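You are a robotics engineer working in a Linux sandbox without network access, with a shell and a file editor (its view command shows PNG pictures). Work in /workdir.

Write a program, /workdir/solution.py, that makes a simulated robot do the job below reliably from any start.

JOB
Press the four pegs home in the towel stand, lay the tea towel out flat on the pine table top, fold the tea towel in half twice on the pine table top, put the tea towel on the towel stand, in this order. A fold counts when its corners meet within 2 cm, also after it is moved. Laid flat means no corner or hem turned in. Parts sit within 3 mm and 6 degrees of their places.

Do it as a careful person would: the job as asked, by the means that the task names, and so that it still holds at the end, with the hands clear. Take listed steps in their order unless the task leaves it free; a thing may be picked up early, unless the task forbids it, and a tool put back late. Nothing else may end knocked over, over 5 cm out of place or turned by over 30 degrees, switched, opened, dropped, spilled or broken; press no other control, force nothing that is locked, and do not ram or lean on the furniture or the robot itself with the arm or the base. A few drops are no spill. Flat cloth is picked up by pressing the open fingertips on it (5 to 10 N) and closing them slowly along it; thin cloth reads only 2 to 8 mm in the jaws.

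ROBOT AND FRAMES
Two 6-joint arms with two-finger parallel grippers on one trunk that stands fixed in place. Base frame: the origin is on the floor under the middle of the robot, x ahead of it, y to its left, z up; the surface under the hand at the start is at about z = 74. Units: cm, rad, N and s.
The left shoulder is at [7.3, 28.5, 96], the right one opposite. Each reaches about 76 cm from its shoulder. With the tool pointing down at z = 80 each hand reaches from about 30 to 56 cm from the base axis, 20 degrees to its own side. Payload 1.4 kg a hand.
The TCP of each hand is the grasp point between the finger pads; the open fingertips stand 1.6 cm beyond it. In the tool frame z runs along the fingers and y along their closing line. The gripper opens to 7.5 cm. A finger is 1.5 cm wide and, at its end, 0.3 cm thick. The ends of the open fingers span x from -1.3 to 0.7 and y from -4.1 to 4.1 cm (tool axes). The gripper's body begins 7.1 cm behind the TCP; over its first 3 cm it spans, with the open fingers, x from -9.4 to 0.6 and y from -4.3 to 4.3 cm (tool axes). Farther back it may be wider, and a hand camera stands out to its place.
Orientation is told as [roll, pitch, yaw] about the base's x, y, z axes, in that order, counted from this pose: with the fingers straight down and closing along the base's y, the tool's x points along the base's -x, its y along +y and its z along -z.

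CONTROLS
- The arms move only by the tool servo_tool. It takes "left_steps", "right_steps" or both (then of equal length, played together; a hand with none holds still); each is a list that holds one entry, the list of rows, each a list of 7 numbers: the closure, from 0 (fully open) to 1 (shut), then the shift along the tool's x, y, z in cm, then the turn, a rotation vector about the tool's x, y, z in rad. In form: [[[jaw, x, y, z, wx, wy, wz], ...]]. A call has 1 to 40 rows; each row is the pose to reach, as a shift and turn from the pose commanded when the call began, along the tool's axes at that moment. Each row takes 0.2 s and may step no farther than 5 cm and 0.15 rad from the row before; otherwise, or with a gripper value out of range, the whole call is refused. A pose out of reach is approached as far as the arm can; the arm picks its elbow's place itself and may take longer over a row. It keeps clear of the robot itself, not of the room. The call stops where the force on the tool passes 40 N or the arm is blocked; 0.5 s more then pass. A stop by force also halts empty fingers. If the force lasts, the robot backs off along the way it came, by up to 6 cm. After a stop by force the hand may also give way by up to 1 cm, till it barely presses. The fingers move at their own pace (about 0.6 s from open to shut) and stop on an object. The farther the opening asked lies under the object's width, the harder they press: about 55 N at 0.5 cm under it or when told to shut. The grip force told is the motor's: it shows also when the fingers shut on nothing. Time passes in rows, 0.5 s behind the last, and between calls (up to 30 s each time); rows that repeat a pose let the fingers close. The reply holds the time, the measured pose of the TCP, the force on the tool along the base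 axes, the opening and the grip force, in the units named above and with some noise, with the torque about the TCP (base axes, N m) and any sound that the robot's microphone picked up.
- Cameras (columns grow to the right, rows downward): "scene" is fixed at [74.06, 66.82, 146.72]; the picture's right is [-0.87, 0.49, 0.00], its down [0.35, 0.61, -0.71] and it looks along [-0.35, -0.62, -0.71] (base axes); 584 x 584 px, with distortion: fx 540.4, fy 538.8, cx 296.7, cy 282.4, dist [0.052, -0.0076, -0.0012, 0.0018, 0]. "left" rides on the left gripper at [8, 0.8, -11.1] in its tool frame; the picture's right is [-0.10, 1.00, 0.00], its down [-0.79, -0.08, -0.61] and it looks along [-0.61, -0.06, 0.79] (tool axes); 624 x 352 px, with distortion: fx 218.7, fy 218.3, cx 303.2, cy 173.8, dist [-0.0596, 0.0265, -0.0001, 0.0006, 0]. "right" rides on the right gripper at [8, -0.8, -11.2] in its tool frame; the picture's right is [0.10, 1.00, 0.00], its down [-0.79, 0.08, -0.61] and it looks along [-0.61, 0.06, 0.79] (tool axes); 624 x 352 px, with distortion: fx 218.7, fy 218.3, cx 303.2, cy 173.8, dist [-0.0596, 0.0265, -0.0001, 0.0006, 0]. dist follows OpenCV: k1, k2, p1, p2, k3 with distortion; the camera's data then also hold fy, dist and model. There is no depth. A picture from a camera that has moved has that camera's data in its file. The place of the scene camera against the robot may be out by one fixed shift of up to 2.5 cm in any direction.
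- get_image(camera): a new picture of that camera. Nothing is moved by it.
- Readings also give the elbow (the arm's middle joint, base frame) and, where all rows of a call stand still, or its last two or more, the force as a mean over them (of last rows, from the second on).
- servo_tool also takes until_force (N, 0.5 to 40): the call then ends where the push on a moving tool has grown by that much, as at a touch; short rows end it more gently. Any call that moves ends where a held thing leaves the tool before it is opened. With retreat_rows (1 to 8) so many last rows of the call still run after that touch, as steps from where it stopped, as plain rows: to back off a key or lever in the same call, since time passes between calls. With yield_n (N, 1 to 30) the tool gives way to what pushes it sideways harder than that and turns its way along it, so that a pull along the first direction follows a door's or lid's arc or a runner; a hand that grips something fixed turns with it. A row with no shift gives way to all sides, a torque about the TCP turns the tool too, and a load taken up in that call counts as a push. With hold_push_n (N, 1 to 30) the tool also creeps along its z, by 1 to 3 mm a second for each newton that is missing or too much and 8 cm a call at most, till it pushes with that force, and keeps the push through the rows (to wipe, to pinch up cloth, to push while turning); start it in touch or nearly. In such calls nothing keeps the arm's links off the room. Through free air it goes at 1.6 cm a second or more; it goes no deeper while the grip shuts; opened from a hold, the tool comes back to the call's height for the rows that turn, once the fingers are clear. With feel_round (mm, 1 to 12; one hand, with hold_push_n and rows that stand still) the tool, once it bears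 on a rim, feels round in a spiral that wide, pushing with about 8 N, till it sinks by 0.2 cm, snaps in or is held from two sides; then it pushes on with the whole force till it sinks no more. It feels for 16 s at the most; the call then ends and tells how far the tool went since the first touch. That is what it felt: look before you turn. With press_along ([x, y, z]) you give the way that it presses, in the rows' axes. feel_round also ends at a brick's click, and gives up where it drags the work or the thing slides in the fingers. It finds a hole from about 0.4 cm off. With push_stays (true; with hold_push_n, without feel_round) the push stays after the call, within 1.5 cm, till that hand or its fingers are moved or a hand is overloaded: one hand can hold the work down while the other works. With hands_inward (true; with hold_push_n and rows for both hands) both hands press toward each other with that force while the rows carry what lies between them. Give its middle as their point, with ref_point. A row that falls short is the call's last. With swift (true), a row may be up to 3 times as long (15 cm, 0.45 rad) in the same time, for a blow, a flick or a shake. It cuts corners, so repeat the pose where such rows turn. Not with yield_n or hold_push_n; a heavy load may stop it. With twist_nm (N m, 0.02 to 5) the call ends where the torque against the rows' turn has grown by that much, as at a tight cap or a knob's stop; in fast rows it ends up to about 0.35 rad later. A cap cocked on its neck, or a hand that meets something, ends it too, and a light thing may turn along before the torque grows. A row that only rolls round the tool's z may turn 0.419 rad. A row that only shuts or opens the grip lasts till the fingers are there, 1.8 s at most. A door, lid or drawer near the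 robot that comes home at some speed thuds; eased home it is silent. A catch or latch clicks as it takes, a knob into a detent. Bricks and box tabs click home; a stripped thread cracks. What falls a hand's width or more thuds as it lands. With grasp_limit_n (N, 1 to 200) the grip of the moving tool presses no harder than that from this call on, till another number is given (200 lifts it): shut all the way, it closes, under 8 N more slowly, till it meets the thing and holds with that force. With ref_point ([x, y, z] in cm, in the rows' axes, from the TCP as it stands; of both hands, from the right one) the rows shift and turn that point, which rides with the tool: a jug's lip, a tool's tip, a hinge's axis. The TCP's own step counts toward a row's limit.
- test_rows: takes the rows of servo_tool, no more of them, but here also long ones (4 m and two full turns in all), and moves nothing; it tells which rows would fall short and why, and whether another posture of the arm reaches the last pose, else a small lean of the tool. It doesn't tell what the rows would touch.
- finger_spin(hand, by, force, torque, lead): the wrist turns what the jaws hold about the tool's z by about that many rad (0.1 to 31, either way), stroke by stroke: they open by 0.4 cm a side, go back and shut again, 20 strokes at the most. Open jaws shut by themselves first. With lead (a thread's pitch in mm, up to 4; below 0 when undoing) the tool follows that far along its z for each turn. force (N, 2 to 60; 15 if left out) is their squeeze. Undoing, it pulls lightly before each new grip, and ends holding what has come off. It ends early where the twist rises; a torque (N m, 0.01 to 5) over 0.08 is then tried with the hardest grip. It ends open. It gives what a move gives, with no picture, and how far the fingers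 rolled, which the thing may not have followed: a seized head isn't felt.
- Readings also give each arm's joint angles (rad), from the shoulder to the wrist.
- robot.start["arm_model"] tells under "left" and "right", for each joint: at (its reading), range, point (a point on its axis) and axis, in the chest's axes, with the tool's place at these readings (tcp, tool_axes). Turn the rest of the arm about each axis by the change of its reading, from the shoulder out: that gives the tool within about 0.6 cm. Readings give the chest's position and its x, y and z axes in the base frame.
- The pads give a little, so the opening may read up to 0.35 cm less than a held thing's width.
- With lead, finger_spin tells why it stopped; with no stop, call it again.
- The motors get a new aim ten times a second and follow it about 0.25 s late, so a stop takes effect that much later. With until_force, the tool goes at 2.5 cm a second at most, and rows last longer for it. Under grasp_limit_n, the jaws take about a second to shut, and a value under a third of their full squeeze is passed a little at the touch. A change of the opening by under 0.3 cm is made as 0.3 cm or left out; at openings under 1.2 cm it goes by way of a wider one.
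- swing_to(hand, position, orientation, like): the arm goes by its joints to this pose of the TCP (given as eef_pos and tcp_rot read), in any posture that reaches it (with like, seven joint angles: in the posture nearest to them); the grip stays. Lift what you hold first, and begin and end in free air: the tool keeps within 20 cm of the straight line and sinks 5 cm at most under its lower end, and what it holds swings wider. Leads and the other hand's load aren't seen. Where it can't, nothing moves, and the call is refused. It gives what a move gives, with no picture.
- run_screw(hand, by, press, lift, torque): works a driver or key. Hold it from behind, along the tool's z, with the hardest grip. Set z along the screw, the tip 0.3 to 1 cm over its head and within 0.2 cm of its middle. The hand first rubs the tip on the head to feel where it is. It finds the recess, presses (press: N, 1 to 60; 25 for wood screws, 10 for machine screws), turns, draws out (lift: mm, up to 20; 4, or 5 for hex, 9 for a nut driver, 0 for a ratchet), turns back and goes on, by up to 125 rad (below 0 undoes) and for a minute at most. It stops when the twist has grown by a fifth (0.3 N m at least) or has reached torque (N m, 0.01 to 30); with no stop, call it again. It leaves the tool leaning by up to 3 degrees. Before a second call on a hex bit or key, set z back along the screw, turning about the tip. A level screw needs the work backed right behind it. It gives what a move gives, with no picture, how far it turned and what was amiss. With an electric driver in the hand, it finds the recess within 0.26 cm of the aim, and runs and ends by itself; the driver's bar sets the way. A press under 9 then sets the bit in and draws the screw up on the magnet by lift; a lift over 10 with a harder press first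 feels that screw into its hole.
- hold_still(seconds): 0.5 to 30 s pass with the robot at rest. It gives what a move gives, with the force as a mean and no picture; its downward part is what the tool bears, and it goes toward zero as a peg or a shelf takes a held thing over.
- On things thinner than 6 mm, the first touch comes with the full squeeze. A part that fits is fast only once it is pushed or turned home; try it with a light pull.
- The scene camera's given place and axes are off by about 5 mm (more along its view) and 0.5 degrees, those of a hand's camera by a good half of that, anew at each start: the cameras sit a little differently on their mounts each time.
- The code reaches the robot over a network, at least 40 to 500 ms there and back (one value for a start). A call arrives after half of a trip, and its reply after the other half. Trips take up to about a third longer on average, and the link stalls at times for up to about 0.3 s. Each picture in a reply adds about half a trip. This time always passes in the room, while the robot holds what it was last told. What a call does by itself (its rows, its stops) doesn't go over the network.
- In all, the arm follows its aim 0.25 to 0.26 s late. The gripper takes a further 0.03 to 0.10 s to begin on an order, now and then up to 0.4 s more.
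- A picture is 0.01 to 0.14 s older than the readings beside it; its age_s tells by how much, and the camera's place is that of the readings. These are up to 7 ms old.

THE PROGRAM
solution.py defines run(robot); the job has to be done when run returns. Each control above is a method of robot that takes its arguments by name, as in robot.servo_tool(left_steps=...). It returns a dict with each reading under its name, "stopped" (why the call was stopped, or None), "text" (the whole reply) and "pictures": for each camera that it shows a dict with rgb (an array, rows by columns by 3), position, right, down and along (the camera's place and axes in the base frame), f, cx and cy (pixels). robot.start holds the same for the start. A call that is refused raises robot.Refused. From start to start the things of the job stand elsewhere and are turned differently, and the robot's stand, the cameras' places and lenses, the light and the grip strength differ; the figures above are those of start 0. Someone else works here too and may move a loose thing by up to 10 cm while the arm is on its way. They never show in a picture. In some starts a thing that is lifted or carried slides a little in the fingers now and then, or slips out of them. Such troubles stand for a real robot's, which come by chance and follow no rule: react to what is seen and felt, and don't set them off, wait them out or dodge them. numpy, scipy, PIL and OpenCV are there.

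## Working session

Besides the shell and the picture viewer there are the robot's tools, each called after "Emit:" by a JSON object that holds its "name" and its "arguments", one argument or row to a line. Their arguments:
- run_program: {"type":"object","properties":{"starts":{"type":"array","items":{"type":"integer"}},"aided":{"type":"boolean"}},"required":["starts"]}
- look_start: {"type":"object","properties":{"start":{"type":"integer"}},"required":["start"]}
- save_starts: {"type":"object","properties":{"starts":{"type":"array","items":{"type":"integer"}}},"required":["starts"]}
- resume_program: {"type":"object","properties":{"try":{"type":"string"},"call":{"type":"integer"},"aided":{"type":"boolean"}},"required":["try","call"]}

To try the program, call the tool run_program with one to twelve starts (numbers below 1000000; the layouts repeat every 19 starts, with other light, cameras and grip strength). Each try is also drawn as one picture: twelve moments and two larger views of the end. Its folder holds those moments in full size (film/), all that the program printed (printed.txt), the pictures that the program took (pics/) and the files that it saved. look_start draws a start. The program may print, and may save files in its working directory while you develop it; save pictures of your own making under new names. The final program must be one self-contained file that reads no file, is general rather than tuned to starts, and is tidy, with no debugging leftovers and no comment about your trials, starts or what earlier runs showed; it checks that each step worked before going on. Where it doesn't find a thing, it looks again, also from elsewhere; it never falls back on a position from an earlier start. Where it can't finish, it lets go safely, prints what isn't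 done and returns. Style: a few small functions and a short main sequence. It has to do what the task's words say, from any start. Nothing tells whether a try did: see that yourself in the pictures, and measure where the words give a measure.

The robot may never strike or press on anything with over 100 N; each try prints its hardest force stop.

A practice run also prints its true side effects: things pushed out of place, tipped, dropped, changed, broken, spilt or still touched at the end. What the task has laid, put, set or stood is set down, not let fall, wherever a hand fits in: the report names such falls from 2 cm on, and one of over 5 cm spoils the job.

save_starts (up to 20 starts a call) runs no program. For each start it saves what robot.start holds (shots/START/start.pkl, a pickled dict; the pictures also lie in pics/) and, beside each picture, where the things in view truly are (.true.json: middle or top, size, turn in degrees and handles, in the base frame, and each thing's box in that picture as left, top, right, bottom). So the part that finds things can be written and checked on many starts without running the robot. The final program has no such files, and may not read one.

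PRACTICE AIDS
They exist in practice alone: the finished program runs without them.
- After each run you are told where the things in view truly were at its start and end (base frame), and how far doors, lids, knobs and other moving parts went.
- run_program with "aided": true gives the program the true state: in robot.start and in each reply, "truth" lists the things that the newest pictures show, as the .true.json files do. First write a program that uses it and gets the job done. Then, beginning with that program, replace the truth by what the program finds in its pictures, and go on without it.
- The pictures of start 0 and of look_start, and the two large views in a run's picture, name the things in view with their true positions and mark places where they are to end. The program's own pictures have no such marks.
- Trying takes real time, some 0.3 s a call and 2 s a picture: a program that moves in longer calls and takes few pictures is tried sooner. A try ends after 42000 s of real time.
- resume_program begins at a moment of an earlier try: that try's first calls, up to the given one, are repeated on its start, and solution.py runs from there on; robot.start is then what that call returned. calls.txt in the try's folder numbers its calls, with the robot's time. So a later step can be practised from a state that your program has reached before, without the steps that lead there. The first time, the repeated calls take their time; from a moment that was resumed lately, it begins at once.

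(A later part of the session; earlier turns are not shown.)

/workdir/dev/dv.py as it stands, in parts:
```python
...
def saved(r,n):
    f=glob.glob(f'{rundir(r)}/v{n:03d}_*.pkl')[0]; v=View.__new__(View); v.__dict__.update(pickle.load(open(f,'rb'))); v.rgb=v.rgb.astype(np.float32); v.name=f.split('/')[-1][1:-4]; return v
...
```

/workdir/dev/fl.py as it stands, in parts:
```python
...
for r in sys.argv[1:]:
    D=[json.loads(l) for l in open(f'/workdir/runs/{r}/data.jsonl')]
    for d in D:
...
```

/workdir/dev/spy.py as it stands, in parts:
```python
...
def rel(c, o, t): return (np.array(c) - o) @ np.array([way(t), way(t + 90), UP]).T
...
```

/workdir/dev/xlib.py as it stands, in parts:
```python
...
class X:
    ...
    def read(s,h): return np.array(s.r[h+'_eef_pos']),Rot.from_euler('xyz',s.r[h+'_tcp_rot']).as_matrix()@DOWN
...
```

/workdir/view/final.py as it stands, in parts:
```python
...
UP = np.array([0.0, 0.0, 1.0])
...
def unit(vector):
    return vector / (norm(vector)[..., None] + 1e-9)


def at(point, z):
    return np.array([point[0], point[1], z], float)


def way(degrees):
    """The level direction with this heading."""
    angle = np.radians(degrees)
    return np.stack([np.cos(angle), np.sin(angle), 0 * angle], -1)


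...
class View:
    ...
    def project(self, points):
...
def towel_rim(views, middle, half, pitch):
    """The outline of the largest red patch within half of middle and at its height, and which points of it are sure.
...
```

```bash
cd /workdir && cat dev/cv.py; cat src/p4_cloth.py
```

```text
# cv.py RUN ns size [radius]: corner looks, rectified about the corner (x up, y left); green truth, blue found
exec(open('/workdir/dev/dv.py').read())
size=int(sys.argv[3]); rad=float(sys.argv[4]) if len(sys.argv)>4 else 7; T=[]
items=[(r,int(n)) for r in sys.argv[1].split(',') for n in sys.argv[2].split(',')] if sys.argv[2]!='-' else [(x.split(':')[0],int(x.split(':')[1])) for x in sys.argv[1].split(',')]
for r,n in items:
    v=saved(r,n); J=[json.loads(l) for l in open(rundir(r)+'/data.jsonl')]; j=[x for x in J if x['n']==n and x['kind']=='corner']
    c=np.array([t for t in v.truth if t['name']=='tea towel'][0]['own_corners'])
    if j and j[0]['found']: o=np.array(j[0]['found']+[74.])
    else: o=at(c[norm(c-v.pose[0]).argmin()],74)
    s=np.linspace(rad,-rad,size); G=o+np.stack([s[:,None]+0*s,s[None]+0*s[:,None],0*s[None]*s[:,None]],-1)
    im=np.nan_to_num(sample(v.rgb,v.project(G))).astype(np.uint8); hid=np.nan_to_num(sample(v.hidden.astype(np.float32),v.project(G)))>0.5; im[hid]=im[hid]//2
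    px=lambda p:tuple(int(x) for x in ((rad-(p-o)[1::-1])/2/rad*size*16))
    for k in range(4): cv2.circle(im,px(v.slide(c[k],74)),30,(0,255,0),-1,cv2.LINE_AA,4); cv2.putText(im,'ABCD'[k],tuple(x//16+3 for x in px(v.slide(c[k],74))),0,0.35,(0,200,0))
    if j and j[0]['found']: cv2.circle(im,px(o),30,(0,60,255),-1,cv2.LINE_AA,4)
    cv2.putText(im,r[-4:]+':'+v.name[:5],(3,13),0,0.42,(0,90,255),1,cv2.LINE_AA); T.append(im)
show(T,min(len(T),1200//size))


# ---------------------------------------------------------------- finding the towel and room to fold it

def level_grid(middle, half, pitch):
    steps = np.arange(-half, half, pitch)
    return middle + np.stack([*np.meshgrid(steps, steps), np.zeros((len(steps), len(steps)))], -1)


def redness(view, points):
    """How much redder than the rest of the view it is at these points; not a number where they aren't seen."""
    red, green, blue = np.moveaxis(cv2.GaussianBlur(view.rgb, (0, 0), 0.6) + 12, -1, 0)
    image = np.where(view.hidden, np.nan, np.log(red * blue / green ** 2))
    washed_out = (red > 257) & (green < 200)
    return sample((image - np.nanpercentile(image, 30)) * (1 + 0.8 * np.float32(washed_out)), view.project(points))


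def towel_rim(views, middle, half, pitch):
    """The outline of the largest red patch within half of middle and at its height, and which points of it are sure.

    Later views fill in what the first one doesn't show."""
    grid = level_grid(middle, half, pitch)
    red = reduce(lambda old, new: np.where(np.isnan(old), new, old), [redness(view, grid) for view in views])
    stripes = cv2.getStructuringElement(cv2.MORPH_ELLIPSE, (int(3.8 / pitch) | 1,) * 2)
    limit = max(0.5 * np.median(np.append(red[red > 0.3], 0.3)), 0.24)
    mask = cv2.morphologyEx(cv2.medianBlur(np.uint8(red > limit), 3), cv2.MORPH_CLOSE, stripes)
    patches = cv2.findContours(mask, cv2.RETR_EXTERNAL, cv2.CHAIN_APPROX_NONE)[0]
    columns, rows = max(patches, key=cv2.contourArea, default=np.zeros((0, 1, 2), int))[:, 0].T
    unseen = cv2.dilate(np.uint8(np.isnan(red)), np.ones((7, 7)), borderValue=1)
    return grid[rows, columns], unseen[rows, columns] == 0


def matched(view, first, z):
    """The view pitched a little, so that the towel shows in it where it does in the first one."""
    grid = np.array([[(x, y, z) for x in range(30, 110)] for y in range(-45, 45)], float)
    red = np.minimum(redness(first, grid), 0.5)
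    views = [view.corrected(motion(view.eye, angle * view.axes[0])) for angle in np.linspace(-0.06, 0.06, 17)]
    misfits = [np.nan_to_num(abs(np.minimum(redness(view, grid), 0.5) - red), nan=0.05).mean() for view in views]
    return views[np.argmin(misfits)]


def find_towel(views, z):
    """The towel's corners, anticlockwise from the near left one, and the area it covers; or None."""
    rim, sure = towel_rim(views, np.array([62, 0, z]), 58, 0.2)
    if len(rim) < 200 or not sure.all():
        return None
    corners = rim[(rim @ way(135 + 90 * np.arange(4)).T).argmax(0)]
    for k in 3 * [0, 1, 2, 3]:
        corners[k] = rim[(rim @ np.cross(corners[k - 3] - corners[k - 1], UP)).argmax()]
    nearest = np.argmin((corners + np.roll(corners, -1, 0))[:, 0])
    return np.roll(corners, -nearest, 0), cv2.contourArea(np.float32(rim[:, :2]))


def find_corner(view, guess, inward, spread=4.0):
    """The tip of a corner within spread of guess and at its height, with the cloth lying towards inward; or None."""
    rim, sure = towel_rim([view], guess, spread + 8, 0.08)
    depths = np.where(norm(rim - guess) < spread + 0.5, rim @ way(inward), np.inf)
    if not np.isfinite(depths).any():
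        return None
    close = norm(rim - rim[depths.argmin()]) < 1
    tip = rim[close & (depths < depths.min() + 0.2)].mean(0)
    return tip if sure[close].all() and norm(tip - guess) < spread else None


def corner_heading(view, tip, guess):
    """The heading from a corner's tip into the cloth, midway between its hems."""
    spokes = towel_rim([view], tip, 10, 0.08)[0] - tip
    angles = (heading(spokes[abs(norm(spokes) - 3.2) < 0.6].T) - guess + 180) % 360 - 180
    return guess + (np.percentile(angles, [20, 80]).mean() if len(angles) else 0)


def find_left_behind(view, point, turn, corner, diagonal):
    """The tip of a layer that still lies near corner, beside the lower finger of the hand at this pose; or None."""
    grid = level_grid(corner + way(diagonal), 3.5, 0.1)
    beside = (point - grid) @ turn[:, 1] * np.sign(turn[2, 1]) > 1.4
    red = grid[beside & (norm(grid - grid.mean((0, 1))) < 3.2) & (redness(view, grid) > 0.24)]
    return red[(red @ way(diagonal)).argmin()] + 0.6 * way(diagonal + 45) if len(red) > 100 else None


def find_tray(view):
    """The corners of the empty tray, or None."""
    rim = np.concatenate([np.linspace(a, b, 14)[1:-1] for a, b in zip(TRAY, np.roll(TRAY, -1, 0))])
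    found, merit = fit(view, lambda v: on_board(v, rim), black_inside, [40, -27, TABLE + 1, 0, 0, 0],
                       [10, 15, 0, 25, 0, 0], blur=5, count=9000)
    return on_board(found[None], TRAY)[0] if merit > 0.2 else None


def find_edge(view, guess, inward, spread, least=0.2):
    """The point across from guess on the table's edge, with the table lying towards inward; or None."""
    def outline(v):
        return at(guess, TABLE) + line + (v[:, :1] + v[:, 1:] * (line @ way(inward + 90)))[..., None] * way(inward)

    line = np.r_[np.linspace(-12, 12, 49)[:, None] * way(inward + 90), [60 * way(inward)]]
    found, merit = fit(view, outline, table_inside, [0, 0], [spread, 0.04], count=600)
    return at(guess, TABLE) + (found[0] + 0.1) * way(inward) if merit > least else None
```

```bash
cd /workdir && cat src/p1_base.py src/p2_view.py src/p5_arm.py
```

```text
"""Presses the pegs into the towel stand, lays the tea towel out flat, folds it twice and puts it on the stand.

Lengths are in cm, in the base frame. Headings, leans and tilts are in degrees, rotation vectors in rad.
"""
import contextlib
import copy
import itertools
import re
from functools import partial, reduce

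import cv2
import numpy as np
from scipy.optimize import least_squares
from scipy.spatial.transform import Rotation

TABLE, TRAY_FLOOR, BOARD = 74.0, 74.4, 75.7  # heights; BOARD is the top of the stand's square board
BOARD_HALF, HOLE_HALF, HOLE_RADIUS = 14.0, 12.25, 0.92
PEG_LENGTH, PEG_RADIUS = 6.0, 0.9
TOWEL_LENGTH, TOWEL_WIDTH = 40.0, 34.0
TRAY = np.array([[4.5, 11, 0], [-4.5, 11, 0], [-4.5, -11, 0], [4.5, -11, 0]])
FINGER, OPENING = 1.6, 7.5  # from the TCP to the fingertips, and between the open fingers
UP = np.array([0.0, 0.0, 1.0])
DOWN = np.diag([-1.0, 1.0, -1.0])  # the tool's axes with the fingers straight down
RANDOM = np.random.default_rng(0)


class Trouble(Exception):
    """A step could not be done."""


# ---------------------------------------------------------------- geometry

def rot(vector):
    return Rotation.from_rotvec(np.array(vector, float)).as_matrix()


def rotvec(matrix):
    return Rotation.from_matrix(matrix).as_rotvec()


def norm(vector):
    return np.linalg.norm(vector, axis=-1)


def unit(vector):
    return vector / (norm(vector)[..., None] + 1e-9)


def at(point, z):
    return np.array([point[0], point[1], z], float)


def way(degrees):
    """The level direction with this heading."""
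    angle = np.radians(degrees)
    return np.stack([np.cos(angle), np.sin(angle), 0 * angle], -1)


def heading(vector):
    return np.degrees(np.arctan2(vector[1], vector[0]))


def motion(pivot, vector):
    """The turn by a rotation vector about pivot, as a 4 x 4 matrix."""
    matrix = np.eye(4)
    matrix[:3, :3] = rot(vector)
    matrix[:3, 3] = pivot - matrix[:3, :3] @ pivot
    return matrix


def moved(matrix, point, axes):
    """The pose after the motion that a 4 x 4 matrix gives."""
    return matrix[:3, :3] @ point + matrix[:3, 3], matrix[:3, :3] @ axes


def lean(towards, degrees):
    """The turn that swings downward fingers towards a heading."""
    return rot(way(towards - 90.0) * np.radians(degrees))


def hand(facing):
    """Fingers straight down, the hand's camera looking towards this heading."""
    return rot(UP * np.radians(facing)) @ DOWN


def tip_at(tip, turn):
    """The pose with the fingertips at tip."""
    return tip - FINGER * turn[:, 2], turn


def between(first, last, share):
    return first[0] + share * (last[0] - first[0]), first[1] @ rot(share * rotvec(first[1].T @ last[1]))


# ---------------------------------------------------------------- pictures

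class View:
    """A picture with the place of its camera."""

    def __init__(self, picture):
        self.rgb = picture["rgb"].astype(np.float32)
        self.eye = np.array(picture["position"], float)
        self.axes = np.array([picture[k] for k in ("right", "down", "along")], float)
        self.focal, self.middle = np.array([picture["f"], picture["fy"]]), np.array([picture["cx"], picture["cy"]])
        self.dist = picture["dist"]
        self.hidden = np.zeros(self.rgb.shape[:2], np.uint8)

    def corrected(self, error, shift=0.0):
        view, (eye, axes) = copy.copy(self), moved(error, self.eye, self.axes.T)
        view.eye, view.axes = eye + shift, axes.T
        return view

    def project(self, points):
        local = (np.asarray(points) - self.eye) @ self.axes.T
        depth = np.maximum(local[..., 2], 1e-3)
        x, y = np.clip(local[..., 0] / depth, -3, 3), np.clip(local[..., 1] / depth, -3, 3)
        k1, k2, p1, p2, k3 = self.dist
        r2 = np.minimum(x * x + y * y, 3.5)
        gain = 1 + r2 * (k1 + r2 * (k2 + r2 * k3))
        u = x * gain + 2 * p1 * x * y + p2 * (r2 + 2 * x * x)
        v = y * gain + 2 * p2 * x * y + p1 * (r2 + 2 * y * y)
        return np.stack([u, v], -1) * self.focal + self.middle

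    def slide(self, points, z):
        """The points moved along their lines of sight to the height z."""
        rays = np.asarray(points) - self.eye
        return self.eye + rays * (z - self.eye[2]) / rays[..., 2:]

    def hide(self, points, margin=7):
        """Marks the convex hull of the points as not to be looked at."""
        hull = cv2.convexHull(np.round(self.project(points)).astype(np.int32))
        cv2.fillConvexPoly(self.hidden, hull, 1)
        cv2.polylines(self.hidden, [hull], True, 1, margin)

    def tones(self, blur):
        """The blurred colours over the brightness around them; not a number where hidden."""
        around = cv2.blur(cv2.blur(self.rgb.mean(2), (31, 31)), (31, 31)) + 20
        tones = cv2.GaussianBlur(self.rgb, (0, 0), blur) / around[..., None]
        tones[self.hidden > 0] = np.nan
        return tones


def sample(image, pixels):
    pixels = pixels.astype(np.float32)
    return cv2.remap(image, pixels[..., 0], pixels[..., 1], cv2.INTER_LINEAR, borderValue=(np.nan,) * 4)


def edge_merit(view, outlines, merit, blur):
    """How well each point of each convex outline lies on an edge; merit judges the tones inside and outside."""
    pixels, tones = view.project(outlines), view.tones(blur)
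    outward = unit(np.gradient(pixels, axis=1)[..., ::-1] * [1, -1])
    sense = np.sign(((pixels - pixels.mean(1, keepdims=True)) * outward).sum((1, 2)))
    outward *= 1.4 * blur * sense[:, None, None]
    return np.nan_to_num(merit(sample(tones, pixels - outward), sample(tones, pixels + outward)))


def search(score, guess, spread, blur, count):
    """Searches guess +- spread for the values with the best score, in ever less blur. Gives them and their score."""
    guess, spread = np.array(guess, float), np.array(spread, float)
    tries = guess + spread * RANDOM.uniform(-1, 1, (count, len(guess)))
    for width in np.geomspace(blur, 0.8, 9):
        scores = score(tries, width)
        best = tries[np.argsort(-scores)[:24]]
        pick = RANDOM.integers(0, len(best), (3, 600))
        tries = best[pick[0] // 2] + 0.6 * (best[pick[1]] - best[pick[2]])
        tries += 0.008 * width * spread * RANDOM.normal(size=tries.shape)
        tries = np.clip(np.r_[best, tries], guess - spread, guess + spread)
    return best[0], scores.max()


def fit(view, outline, merit, guess, spread, blur=2.0, count=3000):
    """The values within guess +- spread whose outline lies best on edges, and their merit."""
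    return search(lambda v, width: edge_merit(view, outline(v), merit, width).mean(1), guess, spread, blur, count)


def black_inside(inside, outside):
    return np.tanh(np.maximum(0.8 - inside.sum(-1) / (outside.sum(-1) + 1e-3), 0) / 0.3)


def browner_inside(inside, outside):
    return np.tanh((outside - inside) @ [-0.1, 0.6, 0.5] / 0.2)


def not_red(tones):
    red, green, _ = np.moveaxis(tones / (tones.sum(-1, keepdims=True) + 0.1), -1, 0)
    return np.clip((0.2 - red + green) / 0.05, 0, 1)


def table_inside(inside, outside):
    return np.tanh((inside - outside).sum(-1) / 0.8) * not_red(inside)


def any_edge(inside, outside):
    return np.tanh(norm(outside - inside) / 0.4)


# ---------------------------------------------------------------- the arms

FULL_STRETCH = 51.45  # from shoulder to wrist
STIFFNESS = 1900.0, 7800.0, 7800.0  # of wrist, elbow and shoulder, in N cm per rad
GEAR_PLAY = 0.6  # sideways, at the fingertips


class Arm:
    """One arm. A pose is a pair of the TCP's place and the tool's axes, corrected for the wrist's measured twist."""

    def __init__(self, robot, side):
        self.robot, self.side, self.state = robot, side, robot.start
        self.root = at(robot.start["arm_model"][side]["point"][0], robot.start["chest position"][2])
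        self.twist, self.jaw = np.zeros(3), float(self.width() < 7)
        self.command, self.adrift, self.sounds = self.reading(), False, ""
        self.view = None  # the hand camera's last picture
        self.peg = None  # the held peg's foot in the tool's axes, and the tool's axes that stand it upright
        self.pressed = None  # the pose in which the fingertips press on the cloth

    def width(self):
        return self.state[self.side + "_gripper_width"]

    def reading(self):
        turn = Rotation.from_euler("xyz", self.state[self.side + "_tcp_rot"]).as_matrix() @ DOWN
        return np.array(self.state[self.side + "_eef_pos"], float), turn

    def joints(self, point, turn):
        """For a pose: the places of shoulder, wrist and hub, and the axes of the two joints between the last two."""
        hub = point - 16.55 * turn[:, 2] - 4.4 * turn[:, 0]
        out = unit(at(hub - self.root, 0))
        across = np.cross(UP, out)
        down = unit(turn[:, 2] - across * (turn[:, 2] @ across))
        return self.root + 2 * out, hub - 7.4 * down, hub, across, np.cross(across, down)

    def spare_reach(self, point, turn):
        shoulder, wrist = self.joints(*self.as_read(point, turn))[:2]
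        return FULL_STRETCH - norm(wrist - shoulder)

    def reaches(self, point, turn, margin=1.5):
        """Whether the pose leaves this margin of reach and keeps the wrist's joints within their ranges."""
        point, turn = self.as_read(point, turn)
        shoulder, wrist, hub, across, back = self.joints(point, turn)
        span, out = min(norm(wrist - shoulder), 51.5), np.cross(across, UP)
        forearm = np.arctan2((wrist - shoulder)[2], (wrist - shoulder) @ out) - np.arccos((span - 62 / span) / 50.4)
        pitch = np.arctan2((hub - wrist) @ out, (wrist - hub)[2])
        return span < FULL_STRETCH - margin and forearm - pitch < 0.17 and back @ turn[:, 0] > np.cos(2.0)

    def error(self, point, turn, twist):
        """What takes a pose as read to the true one if the wrist's joints are off by twist.

        The readings are right in place, though not in angle, for fingers that point straight down ahead."""
        def bend(point, turn):
            _, wrist, hub, across, back = self.joints(point, turn)
            return motion(wrist, twist[1] * across) @ motion(hub, twist[0] * back + twist[2] * turn[:, 2])

        ahead, error = self.root + [35, 0, -15], bend(point, turn)
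        error[:3, 3] += ahead - moved(bend(ahead, DOWN), ahead, DOWN)[0]
        return error

    def as_true(self, point, turn):
        return moved(self.error(point, turn, self.twist), point, turn)

    def as_read(self, point, turn):
        pose = point, turn
        for _ in range(2):
            pose = moved(np.linalg.inv(self.error(*pose, self.twist)), point, turn)
        return pose

    def pose(self):
        return self.as_true(*self.reading())

    def tip(self):
        point, turn = self.pose()
        return point + FINGER * turn[:, 2]

    def goal(self):
        return self.as_true(*self.command)

    def outward(self, point, tilt):
        """The pose at point whose fingers lean away from the shoulder by tilt."""
        facing = heading(np.asarray(point) - self.root)
        return np.array(point, float), lean(facing, tilt) @ hand(facing)

    def least_tilt(self, point, least):
        return next((tilt for tilt in range(least, 60, 2)
                     if self.reaches(*self.outward(point, tilt), np.interp(tilt, [30, 40], [2.6, 1.5]))), 60)

    def placed(self, tip, turn, towards=None, margins=(2.5, 1.0)):
        """The pose with the fingertips at tip, turned so but leaning as much as the reach asks for."""
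        towards = heading(tip - self.root) if towards is None else towards
        for margin, tilt in itertools.product(margins, sorted(range(-30, 70, 2), key=abs)):
            if self.reaches(*tip_at(tip, lean(towards, tilt) @ turn), margin):
                return tip_at(tip, lean(towards, tilt) @ turn)
        return tip_at(tip, turn)

    def can_take(self, *poses):
        """Whether the arm gets through these poses without meeting the robot."""
        rows = copy.copy(self).rows(poses, [])
        return "would fall short" not in self.robot.test_rows(**{self.side + "_steps": rows})["text"]

    def pressing(self, point, turn, force):
        """The pose to command so that the soft joints press straight down with force at this pose."""
        shoulder, wrist = self.joints(point, turn)[:2]
        pose = point, turn
        for pivot, stiffness in zip((wrist, self.state[self.side + "_elbow"], shoulder), STIFFNESS):
            pose = moved(motion(pivot, np.cross(point - pivot, -force * UP) / stiffness), *pose)
        return pose

    def rows(self, poses, jaws):
        """The servo rows for these poses, the last of which becomes the commanded one."""
        (origin, axes), rows = self.command, []
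        for k, pose in enumerate(poses):
            point, turn = self.command = self.as_read(*pose)
            self.jaw = jaws[k] if k < len(jaws) else self.jaw
            rows.append([self.jaw, *(axes.T @ (point - origin)), *rotvec(axes.T @ turn)])
        return [rows]

    def move(self, *poses, **options):
        move({self: poses}, **options)

    def grip(self, jaw):
        self.move(self.goal(), jaw=jaw)

    def shift(self, vector, **options):
        point, turn = self.goal()
        self.move((point + vector, turn), **options)

    def anchor(self):
        """In free air: makes the commanded pose known again after a call that was cut short."""
        if self.adrift:
            point, turn = self.command
            with contextlib.suppress(self.robot.Refused):
                self.state = self.robot.swing_to(
                    hand=self.side, position=list(point), like=self.state[self.side + "_joint angles"],
                    orientation=list(Rotation.from_matrix(turn @ DOWN).as_euler("xyz")))
                self.adrift = False

    def make_way(self):
        """Goes out to its side, so that the other arm can work in the middle."""
        self.move(self.outward(at([32, 1.3 * self.root[1]], 96), 5))
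        self.anchor()

    def look(self):
        """A picture from the hand at rest, with the gripper hidden in it."""
        self.state = self.robot.hold_still(seconds=0.5)
        view = View(self.robot.get_image(camera=self.side)["pictures"][self.side])
        point, turn = self.reading()
        parts = [itertools.product((-9, -0.2), (-5.3, 5.3), (-7, -10))]
        for side in (-1, 1):
            inner = side * self.width() / 2
            parts.append([*itertools.product((-1.3, 0.8), (inner, inner + side * 0.4), [1.8]),
                          *itertools.product((-4, 0.8), (inner, inner + side * 2.6), [-6]),
                          *itertools.product((-9, 0.5), (inner - side * 2, inner + side * 2.6), [-7.5])])
        for part in parts:
            view.hide(point + np.array(list(part)) @ turn.T)
        self.view = view.corrected(self.error(point, turn, self.twist))
        return self.view


def play(paths, jaws=None, **options):
    """Runs one row for each pose of each arm's path, with the jaws listed for it. Gives the rows left, and why."""
    count = max(map(len, paths.values()))
    for first in range(0, count, 40):
        steps = {arm.side + "_steps": arm.rows(path[first:first + 40], (jaws or {}).get(arm, [])[first:])
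                 for arm, path in paths.items()}
        reply = next(iter(paths)).robot.servo_tool(**steps, **options)
        for arm in paths:
            arm.state = reply
            arm.sounds += reply.get("heard") or ""
        why = reply["stopped"] or " ".join(f"{key}: {reply[key]}" for key in reply if "out of reach" in key)
        if why:
            row = re.search(r"row (\d+)", why)
            done = first + int(row[1] if row else 1)
            for arm, path in paths.items():
                short = re.search(arm.side + r" hand out of reach.*?short by ([\d.]+)", why)
                cut_short = reply["stopped"] or short and float(short[1]) > 0.3
                arm.command, arm.adrift = arm.reading() if cut_short else arm.as_read(*path[:done][-1]), True
            return max(count - done, 1), why
    return 0, None


def move(stations, jaw=None, step=4.0, rest=1, patience=3):
    """Takes the arms together through their lists of poses, in straight lines; goes on after a harmless stop."""
    paths = {arm: [arm.goal()] for arm in stations}
    for poses in zip(*stations.values()):
        legs = [(path[-1], pose) for path, pose in zip(paths.values(), poses)]
        count = 1 + int(max(max(norm(b[0] - a[0]) / step, norm(rotvec(a[1].T @ b[1])) / 0.13) for a, b in legs))
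        for path, leg in zip(paths.values(), legs):
            path += [between(*leg, (i + 1) / count) for i in range(count)]
    left, why = play({arm: path[1:] + path[-1:] * rest for arm, path in paths.items()},
                     None if jaw is None else {arm: [jaw] for arm in paths})
    if why and max(norm(arm.goal()[0] - path[-1][0]) for arm, path in paths.items()) + 2 * ("reach" not in why) > 1:
        patience -= 1 if "reach" in why or "left the tool" in why else 2
        if patience < 0:
            raise Trouble(f"a move was cut short ({why})")
        move({arm: path[-max(left - rest, 1):] for arm, path in paths.items()}, None, step + 0.1, rest, patience)


def together(*stations, **options):
    """Moves the arms through stations that each give a pose for every arm."""
    move({arm: [station[arm] for station in stations] for arm in stations[0]}, **options)


def settle(tips, axes=(1, 1, 1), steps=4):
    """Pushes the commands on until the fingertips, which the joints' friction holds back, are at their places."""
    for _ in range(steps):
        misses = {arm: (tip - arm.tip()) * axes for arm, tip in tips.items()}
        poses = {arm: (arm.goal()[0] + miss * min(1, 0.8 / norm(miss)), arm.goal()[1])
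                 for arm, miss in misses.items() if norm(miss) > 0.25}
        poses = {arm: pose for arm, pose in poses.items() if arm.spare_reach(*pose) > 0.4}
        if poses:
            together(poses)
```

```bash
cd /workdir && cat > dev/a2.py <<'E'
# a2.py RUN... : first look at the A/D corner after fold 1
exec(open('/workdir/dev/dv.py').read())
items=[]
for run in sys.argv[1:]:
  for f in sorted(glob.glob(f'/workdir/runs/{run}_start*/data.jsonl' if '_' not in run else f'/workdir/runs/{run}/data.jsonl')):
    D=[json.loads(l) for l in open(f)]; r=f.split('/')[-2]; K=lambda k:[d for d in D if d['kind']==k]
    if not K('fold2'): continue
    f1=K('fold1')[0]; F=[d for d in K('face') if d['n']>f1['n']][0]
    cs=[d for d in K('corner') if f1['n']<d['n']<F['n']]
    items.append(f"{r}:{cs[0]['n']}")
print(','.join(items))
E
python3 dev/cv.py $(python3 dev/a2.py 123) - 300 7
```

```text
(no output)
```

View /workdir/view/a.png

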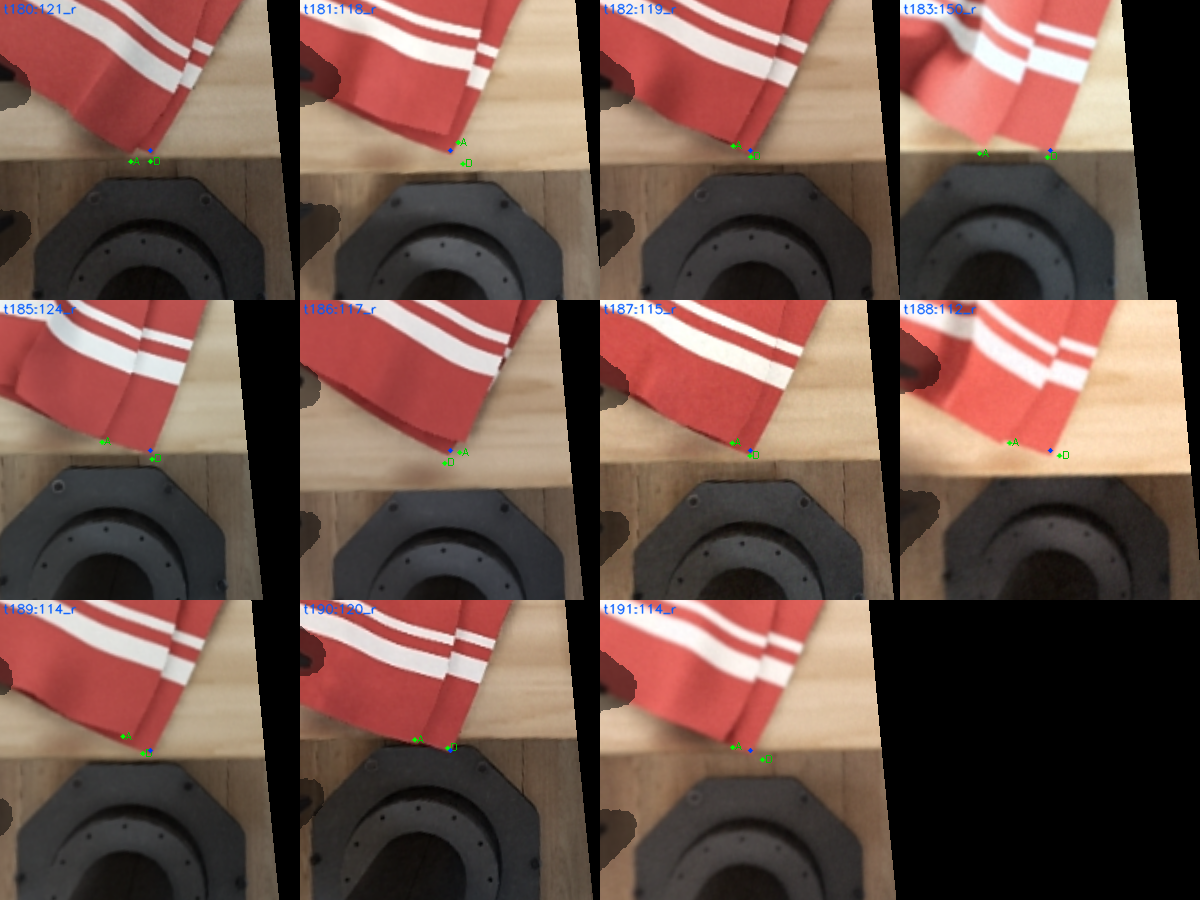

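```bash
cd /workdir && cat > dev/cr.py <<'E'
# crease position against A-D after fold 1
exec(open('/workdir/dev/dv.py').read())
def TT(r,n):
    T=[t for t in saved(r,n).truth or [] if t['name']=='tea towel']; return T[0] if T else None
X=[]
for run in sys.argv[1:]:
  for f in sorted(glob.glob(f'/workdir/runs/{run}_start*/data.jsonl')):
    D=[json.loads(l) for l in open(f)]; r=f.split('/')[-2]; K=lambda k:[d for d in D if d['kind']==k]
    if not K('fold2'): continue
    f1=K('fold1')[0]; t=f1['course']; M=np.array([way(t),way(t+90)]).T
    i1=K('iron1')[0]; F=[d for d in K('face') if d['n']>f1['n']][0]; f2=np.array(K('fold2')[0]['miss'])
    row=[]
    for n in (f1['n'],i1['n'],[d for d in K('corner') if d['n']<F['n']][-1]['n']):
        T=TT(r,n); c=np.array(T['own_corners']); k=np.array(T['corners']); k=k[((k-c[3])@way(t+45)).argmax()]
        e=unit(at(k-c[3],0)); Lb=(k-c[3])@e; ad=(c[0]-c[3])@e
        row+=[Lb,ad,2*Lb-ad,T['top_z']-74]
    row+=[(f2[0]-f2[3])[1]]
    print(r[9:],' '.join('%5.1f'%x+(' |' if i%4==3 else '') for i,x in enumerate(row))); X.append(row)
X=np.array(X); print(X.mean(0)); print(X.std(0)); print(np.array([np.corrcoef(x,X[:,-1])[0,1] for x in X.T]))
E
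python3 dev/cr.py 120 121 123
```

```text
156  18.5   0.3  36.8   2.0 |  18.8   0.1  37.5   1.7 |  19.0  -0.2  38.1   1.7 |  -0.7
157  18.6   0.4  36.7   2.1 |  18.3  -0.2  36.9   1.7 |  18.4  -0.5  37.3   1.6 |  -0.8
158  18.5   0.5  36.5   2.1 |  17.9   0.2  35.6   1.6 |  18.1  -0.6  36.7   1.6 |  -1.2
159  19.0   0.7  37.3   2.0 |  19.5   0.1  38.8   1.7 |  19.5   0.1  38.8   1.7 |  -0.3
160  16.4   1.4  31.5   3.8 |  18.6   0.8  36.3   1.7 |  18.7   0.1  37.3   1.6 |  -0.8
161  18.5  -0.6  37.6   2.1 |  18.6  -0.9  38.1   1.6 |  18.5  -1.3  38.3   1.6 |  -2.0
162  18.8   0.8  36.9   2.0 |  19.2   0.4  38.1   1.6 |  19.4   0.1  38.7   1.6 |  -0.2
163  19.1   0.7  37.4   2.0 |  19.5   0.3  38.8   1.6 |  19.4   0.1  38.7   1.7 |  -0.2
164  18.5   0.7  36.3   2.1 |  18.1   0.1  36.0   1.6 |  18.1  -0.7  36.9   1.6 |  -1.3
165  18.6  -0.0  37.3   2.1 |  18.3  -0.3  36.9   1.6 |  18.4  -0.6  37.3   1.6 |  -1.2
166  18.8   1.3  36.2   2.0 |  19.4   1.0  37.9   1.7 |  19.6   0.4  38.8   1.7 |  -0.0
167  18.6   0.5  36.8   2.0 |  18.8  -0.2  37.7   1.6 |  18.8  -0.4  38.0   1.7 |  -0.4
168  18.4   0.7  36.2   2.1 |  18.6   0.0  37.2   1.7 |  18.6  -1.1  38.2   1.7 |  -2.1
169  18.5   1.2  35.7   2.1 |  19.2   0.5  37.8   1.6 |  19.2   0.1  38.3   1.6 |   0.0
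170  18.7   0.9  36.5   2.0 |  18.8   0.3  37.4   1.9 |  18.9  -0.4  38.1   1.9 |  -0.7
171  19.0   0.7  37.2   2.0 |  19.4   0.5  38.3   1.7 |  19.4   0.2  38.6   1.7 |  -0.1
172  18.6   0.2  37.1   2.1 |  18.9  -0.0  37.9   1.7 |  18.9  -0.2  38.0   1.7 |  -0.5
173  18.8   0.6  37.0   2.0 |  19.3   0.3  38.3   1.7 |  19.4   0.1  38.6   1.7 |  -0.0
174  19.0   1.3  36.6   1.8 |  19.3   0.8  37.8   1.7 |  19.3   0.1  38.5   1.8 |  -0.1
175  18.5  -0.2  37.1   1.9 |  18.5  -0.7  37.8   1.7 |  18.6  -1.1  38.4   1.7 |  -1.7
176  17.8   0.9  34.8   2.0 |  18.4   0.7  36.2   1.9 |  19.0   0.6  37.4   1.8 |  -1.0
177  19.2   1.3  37.0   1.9 |  19.9   1.1  38.7   1.6 |  19.9   0.9  38.9   1.7 |   0.4
178  18.5   2.4  34.6   2.0 |  18.7   1.9  35.5   1.7 |  18.6   1.1  36.1   1.6 |   0.4
179  18.6   0.9  36.3   2.1 |  18.6   0.6  36.6   1.7 |  18.7  -0.2  37.7   1.7 |  -1.1
180  18.6   1.9  35.3   2.1 |  18.8   0.8  36.9   1.8 |  19.0  -0.1  38.1   1.6 |  -0.7
181  18.8   0.9  36.7   2.0 |  19.2   0.6  37.9   1.7 |  19.3   0.1  38.5   1.7 |  -0.4
182  19.3   1.4  37.2   1.8 |  19.7   0.9  38.5   1.6 |  19.9   0.6  39.2   1.7 |   0.1
183  18.4   3.5  33.2   2.1 |  18.9   3.0  34.9   2.0 |  19.1   1.2  37.0   1.7 |   0.8
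185  18.5   2.7  34.4   2.2 |  18.3   2.4  34.2   1.7 |  18.4   2.3  34.6   1.7 |   1.9
186  18.6  -0.2  37.3   2.1 |  18.6  -0.4  37.5   1.9 |  18.7  -0.7  38.1   1.9 |  -1.0
187  19.0   1.9  36.2   2.0 |  19.5   1.0  38.1   1.7 |  19.7   0.7  38.7   1.7 |   0.2
188  18.5   2.7  34.4   2.5 |  18.2   2.4  34.1   2.0 |  18.5   2.0  35.0   1.9 |   1.8
189  19.6   1.5  37.8   1.8 |  20.0   1.2  38.9   1.8 |  20.1   1.0  39.3   1.8 |   0.2
190  19.5   2.0  37.0   1.7 |  20.3   1.5  39.1   1.6 |  20.3   1.4  39.1   1.6 |   1.1
191  19.5   2.3  36.6   1.9 |  20.0   1.4  38.6   1.7 |  20.0   0.8  39.3   1.7 |   0.3
[18.68  1.09 36.26  2.07 18.99  0.64 37.34  1.71 19.07  0.17 37.97  1.69 -0.33]
[0.52 0.88 1.31 0.33 0.6  0.85 1.29 0.11 0.57 0.81 1.09 0.09 0.9 ]
[ 0.31  0.8  -0.29 -0.07  0.4   0.84 -0.18  0.22  0.43  0.94 -0.25  0.19  1.  ]
```

```bash
cd /workdir && cat > dev/f5.py <<'E'
# f5.py RUN_startS... : pictures at the look, at the release and after fold 1
exec(open('/workdir/dev/dv.py').read())
T=[]
for r in sys.argv[1:]:
    D=[json.loads(l) for l in open(f'/workdir/runs/{r}/data.jsonl')]; K=lambda k:[d for d in D if d['kind']==k]
    f1=K('fold1')[0]; cs=[d for d in K('corner') if d['n']<f1['n']][-2:]; rel=[d for d in K('release') if d['n']<f1['n']][-2:]
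    ns=[cs[0]['n'],rel[1]['n'],f1['n'],K('iron1')[0]['n']]
    for n in ns:
        v=saved(r,n); im=v.rgb.astype(np.uint8)
        if 'scene' in v.name:
            c=v.project(np.array([42,-2,74.])); k=1.5; M=np.array([[k,0,140-k*c[0]],[0,k,100-k*c[1]]]); im=cv2.warpAffine(im,M,(280,200),flags=cv2.INTER_CUBIC)
        else: im=cv2.resize(im,(354,200),interpolation=cv2.INTER_AREA)
        cv2.putText(im,r[9:]+' '+v.name,(3,13),0,0.42,(0,90,255),1,cv2.LINE_AA); T.append(im)
cv2.imwrite('/workdir/view/a.png',np.vstack([np.hstack(T[i:i+4]) for i in range(0,len(T),4)])[...,::-1])
E
python3 dev/f5.py 123_start189 123_start190 123_start185 123_start188 121_start168
```

```text
(no output)
```

View /workdir/view/a.png

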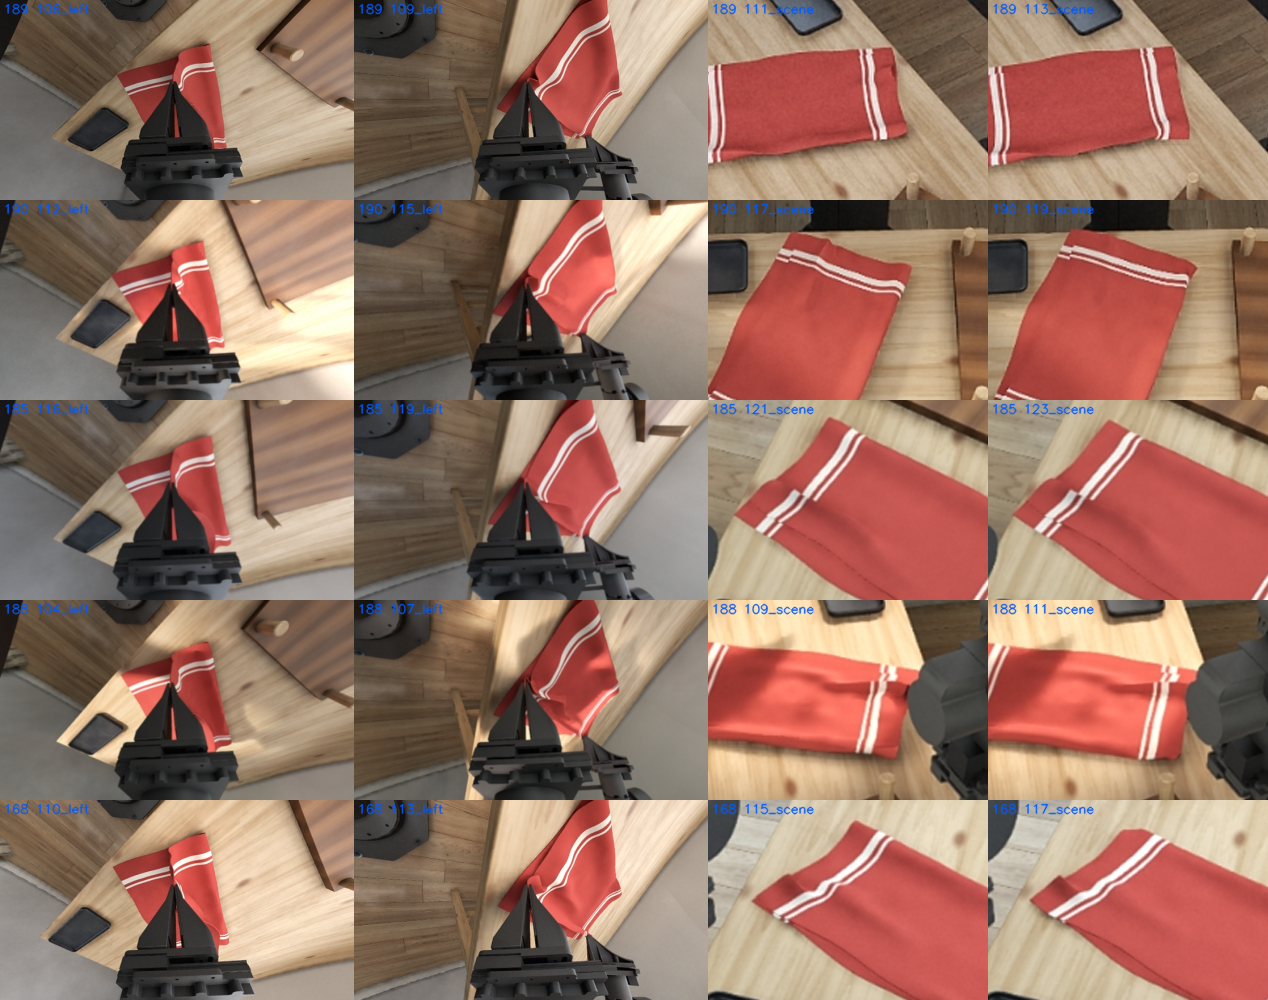

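```bash
cd /workdir && cat > dev/cr2.py <<'E'
exec(open('/workdir/dev/dv.py').read())
def TT(r,n):
    T=[t for t in saved(r,n).truth or [] if t['name']=='tea towel']; return T[0] if T else None
X=[]
print('     look: Lb  Ax  Az  Ay  Bx Bz | rel: Lb Ax Az Dmove| f1 Lb AD | pressed Lb AD sum | f2')
for run in sys.argv[1:]:
  for f in sorted(glob.glob(f'/workdir/runs/{run}_start*/data.jsonl')):
    D=[json.loads(l) for l in open(f)]; r=f.split('/')[-2]; K=lambda k:[d for d in D if d['kind']==k]
    if not K('fold2'): continue
    f1=K('fold1')[0]; t=f1['course']; M=np.array([way(t),way(t+90),UP]).T
    cs=[d for d in K('corner') if d['n']<f1['n']][-2:]; rel=[d for d in K('release') if d['side']=='left' and d['n']<f1['n']][-1]
    F=[d for d in K('face') if d['n']>f1['n']][0]; f2=np.array(K('fold2')[0]['miss'])
    def st(n,z):
        v=saved(r,n); c=np.array(TT(r,n)['own_corners'])
        rim,sure=towel_rim([v],at(c[3]+19*way(t),74+z),9,0.1); k=rim[(rim@way(t+45)).argmax()]
        return (k-c[3])@way(t),(c[0]-c[3])@M,(c[1]-c[2])@M,c
    a=st(cs[0]['n'],1.0); b=st(rel['n'],0.7)
    T=TT(r,[d for d in K('corner') if d['n']<F['n']][-1]['n']); c=np.array(T['own_corners']); k=np.array(T['corners']); k=k[((k-c[3])@way(t+45)).argmax()]
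    e=unit(at(k-c[3],0)); Lb=(k-c[3])@e; ad=(c[0]-c[3])@e
    row=[a[0],a[1][0],a[1][2],a[1][1],a[2][0],a[2][2],b[0],b[1][0],b[1][2],(b[3][3]-a[3][3])@way(t),(b[3][2]-a[3][2])@way(t),f1['AD'][0],Lb,ad,2*Lb-ad,(f2[0]-f2[3])[1]]
    print(r[9:],' '.join('%5.1f'%x+(' |' if i in(5,10,11,14) else '') for i,x in enumerate(row))); X.append(row)
X=np.array(X); print(X.mean(0)); print(X.std(0))
for j in (12,14,15): print(j,np.array([np.corrcoef(x,X[:,j])[0,1] for x in X.T]))
E
python3 dev/cr2.py 120 121 123
```

```text
     look: Lb  Ax  Az  Ay  Bx Bz | rel: Lb Ax Az Dmove| f1 Lb AD | pressed Lb AD sum | f2
156  19.9  11.7  13.7  -1.6  10.7  13.0 |  14.9   3.2   3.3   0.4  -1.5 |   0.2 |  19.0  -0.2  38.1 |  -0.7
157  19.2  11.9  13.6  -1.3  12.2  12.7 |  14.4   4.2   3.2   0.1  -1.1 |   0.5 |  18.4  -0.5  37.3 |  -0.8
158  20.0  11.5  13.6  -2.5  10.4  12.8 |  15.3   2.9   3.3   0.2  -1.0 |   0.4 |  18.1  -0.6  36.7 |  -1.2
159  20.0  11.6  13.5  -1.9   9.3  12.8 |  15.6   2.8   3.4   0.5  -2.5 |   0.6 |  19.5   0.1  38.8 |  -0.3
160  19.7  13.3  13.1  -1.1  11.2  13.5 |  14.5   3.4   2.9   0.3  -0.5 |   1.4 |  18.7   0.1  37.3 |  -0.8
161  19.5  12.4  13.3  -2.0  12.7  12.7 |  15.7   2.7   3.3   0.7  -3.5 |  -0.7 |  18.5  -1.3  38.3 |  -2.0
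162  19.8  11.6  13.9  -1.4  11.5  13.1 |  14.6   3.7   3.6   0.2  -1.3 |   0.8 |  19.4   0.1  38.7 |  -0.2
163  19.9  12.3  13.2  -2.3  10.1  13.2 |  15.0   2.4   3.1   0.4  -1.7 |   0.7 |  19.4   0.1  38.7 |  -0.2
164  19.1  11.4  13.3  -0.8   9.6  12.7 |  14.6   3.2   2.8   0.5  -1.1 |   0.7 |  18.1  -0.7  36.9 |  -1.3
165  19.5  12.5  13.9  -1.9  11.3  12.7 |  14.8   3.4   3.6   0.1  -0.5 |  -0.1 |  18.4  -0.6  37.3 |  -1.2
166  19.4  12.4  13.7  -1.1  11.1  12.4 |  15.3   4.1   3.3   0.3  -1.4 |   1.3 |  19.6   0.4  38.8 |  -0.0
167  20.1  13.6  13.6  -2.0  14.3  12.5 |  15.5   2.7   3.4   0.9  -3.6 |   0.4 |  18.8  -0.4  38.0 |  -0.4
168  18.8  12.1  13.7  -2.9  11.2  12.7 |  15.7   3.2   3.3   1.0  -2.9 |   0.7 |  18.6  -1.1  38.2 |  -2.1
169  19.1  12.1  13.2  -0.8  10.4  13.6 |  15.1   3.3   2.8   0.7  -1.5 |   1.2 |  19.2   0.1  38.3 |   0.0
170  19.4  13.5  13.2  -2.5  12.9  12.9 |  15.3   2.6   3.0   0.8  -3.2 |   0.8 |  18.9  -0.4  38.1 |  -0.7
171  19.7  13.0  13.6  -2.4  10.5  12.7 |  15.0   3.7   3.3   0.2  -1.5 |   0.7 |  19.4   0.2  38.6 |  -0.1
172  19.1  12.3  13.6  -2.0  12.0  13.4 |  15.3   3.4   3.2   0.8  -2.8 |   0.1 |  18.9  -0.2  38.0 |  -0.5
173  19.6  12.4  13.2  -1.3  14.1  13.6 |  16.7   3.5   3.1   0.6  -2.7 |   0.6 |  19.4   0.1  38.6 |  -0.0
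174  19.6  13.2  13.0  -1.6  13.1  13.5 |  15.3   3.5   2.8   0.5  -1.1 |   1.3 |  19.3   0.1  38.5 |  -0.1
175  19.2  12.0  13.5  -2.9  11.6  12.7 |  15.8   2.4   3.0   0.7  -2.6 |  -0.2 |  18.6  -1.1  38.4 |  -1.7
176  18.8  11.6  11.9  -0.4  11.7  12.7 |  15.2   4.5   1.5  -1.1  -1.7 |   0.9 |  19.0   0.6  37.4 |  -1.0
177  19.4  12.3  13.2  -1.7  11.2  13.1 |  15.2   3.8   3.2   0.5  -1.5 |   1.4 |  19.9   0.9  38.9 |   0.4
178  19.1  11.6  13.4  -1.1   9.4  13.0 |  15.9   4.5   3.3   0.1  -1.2 |   2.4 |  18.6   1.1  36.1 |   0.4
179  20.4  12.0  13.5  -1.3  10.7  12.9 |  15.1   3.3   3.4   0.3  -1.4 |   0.8 |  18.7  -0.2  37.7 |  -1.1
180  19.6  13.7  12.8  -1.5  13.2  12.7 |  16.2   4.5   2.9   0.2  -2.8 |   1.9 |  19.0  -0.1  38.1 |  -0.7
181  20.8  13.4  13.7  -1.8  11.7  12.7 |  15.4   4.2   3.3   0.3  -1.6 |   0.8 |  19.3   0.1  38.5 |  -0.4
182  19.8  11.8  12.9  -2.0   9.6  12.7 |  16.5   3.6   2.5   0.6  -2.1 |   1.4 |  19.9   0.6  39.2 |   0.1
183  19.6  11.8  13.0  -1.0  10.1  12.9 |  17.4   6.4   2.9  -1.7  -0.9 |   3.5 |  19.1   1.2  37.0 |   0.8
185  19.4  12.1  13.6  -1.7  10.2  12.7 |  16.9   6.2   3.0  -1.0  -0.9 |   2.7 |  18.4   2.3  34.6 |   1.9
186  19.1  11.8  13.3  -1.9  12.5  12.4 |  16.5   4.1   3.0   0.5  -3.2 |  -0.3 |  18.7  -0.7  38.1 |  -1.0
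187  19.6  12.4  13.2  -1.4  11.2  13.0 |  16.5   4.3   3.2   0.4  -1.7 |   1.8 |  19.7   0.7  38.7 |   0.2
188  18.5  11.8  13.4  -1.2   9.5  12.9 |  15.9   5.0   2.7   0.3  -0.5 |   2.7 |  18.5   2.0  35.0 |   1.8
189  19.7  12.7  13.3  -1.0  11.6  13.4 |  16.4   3.9   3.1   0.5  -2.5 |   1.5 |  20.1   1.0  39.3 |   0.2
190  19.5  13.6  13.7  -2.0  11.5  12.7 |  16.1   4.5   3.2   0.1  -1.4 |   2.0 |  20.3   1.4  39.1 |   1.1
191  19.5  13.4  12.5  -0.5  11.0  13.2 |  15.1   4.8   2.6   0.4  -1.1 |   2.3 |  20.0   0.8  39.3 |   0.3
[19.52 12.37 13.34 -1.62 11.3  12.92 15.55  3.76  3.07  0.3  -1.78  1.05 19.07  0.17 37.97 -0.33]
[0.45 0.7  0.39 0.61 1.24 0.32 0.71 0.92 0.37 0.53 0.87 0.91 0.57 0.81 1.09 0.9 ]
12 [ 0.24  0.36 -0.22  0.17  0.02  0.28  0.2   0.12 -0.08  0.08 -0.06  0.3   1.    0.42  0.74  0.43]
14 [ 0.34  0.35 -0.08 -0.14  0.31  0.17 -0.1  -0.43  0.13  0.47 -0.42 -0.31  0.74 -0.3   1.   -0.25]
15 [-0.05  0.1  -0.04  0.34 -0.3   0.2   0.41  0.68 -0.11 -0.4   0.43  0.79  0.43  0.94 -0.25  1.  ]
```

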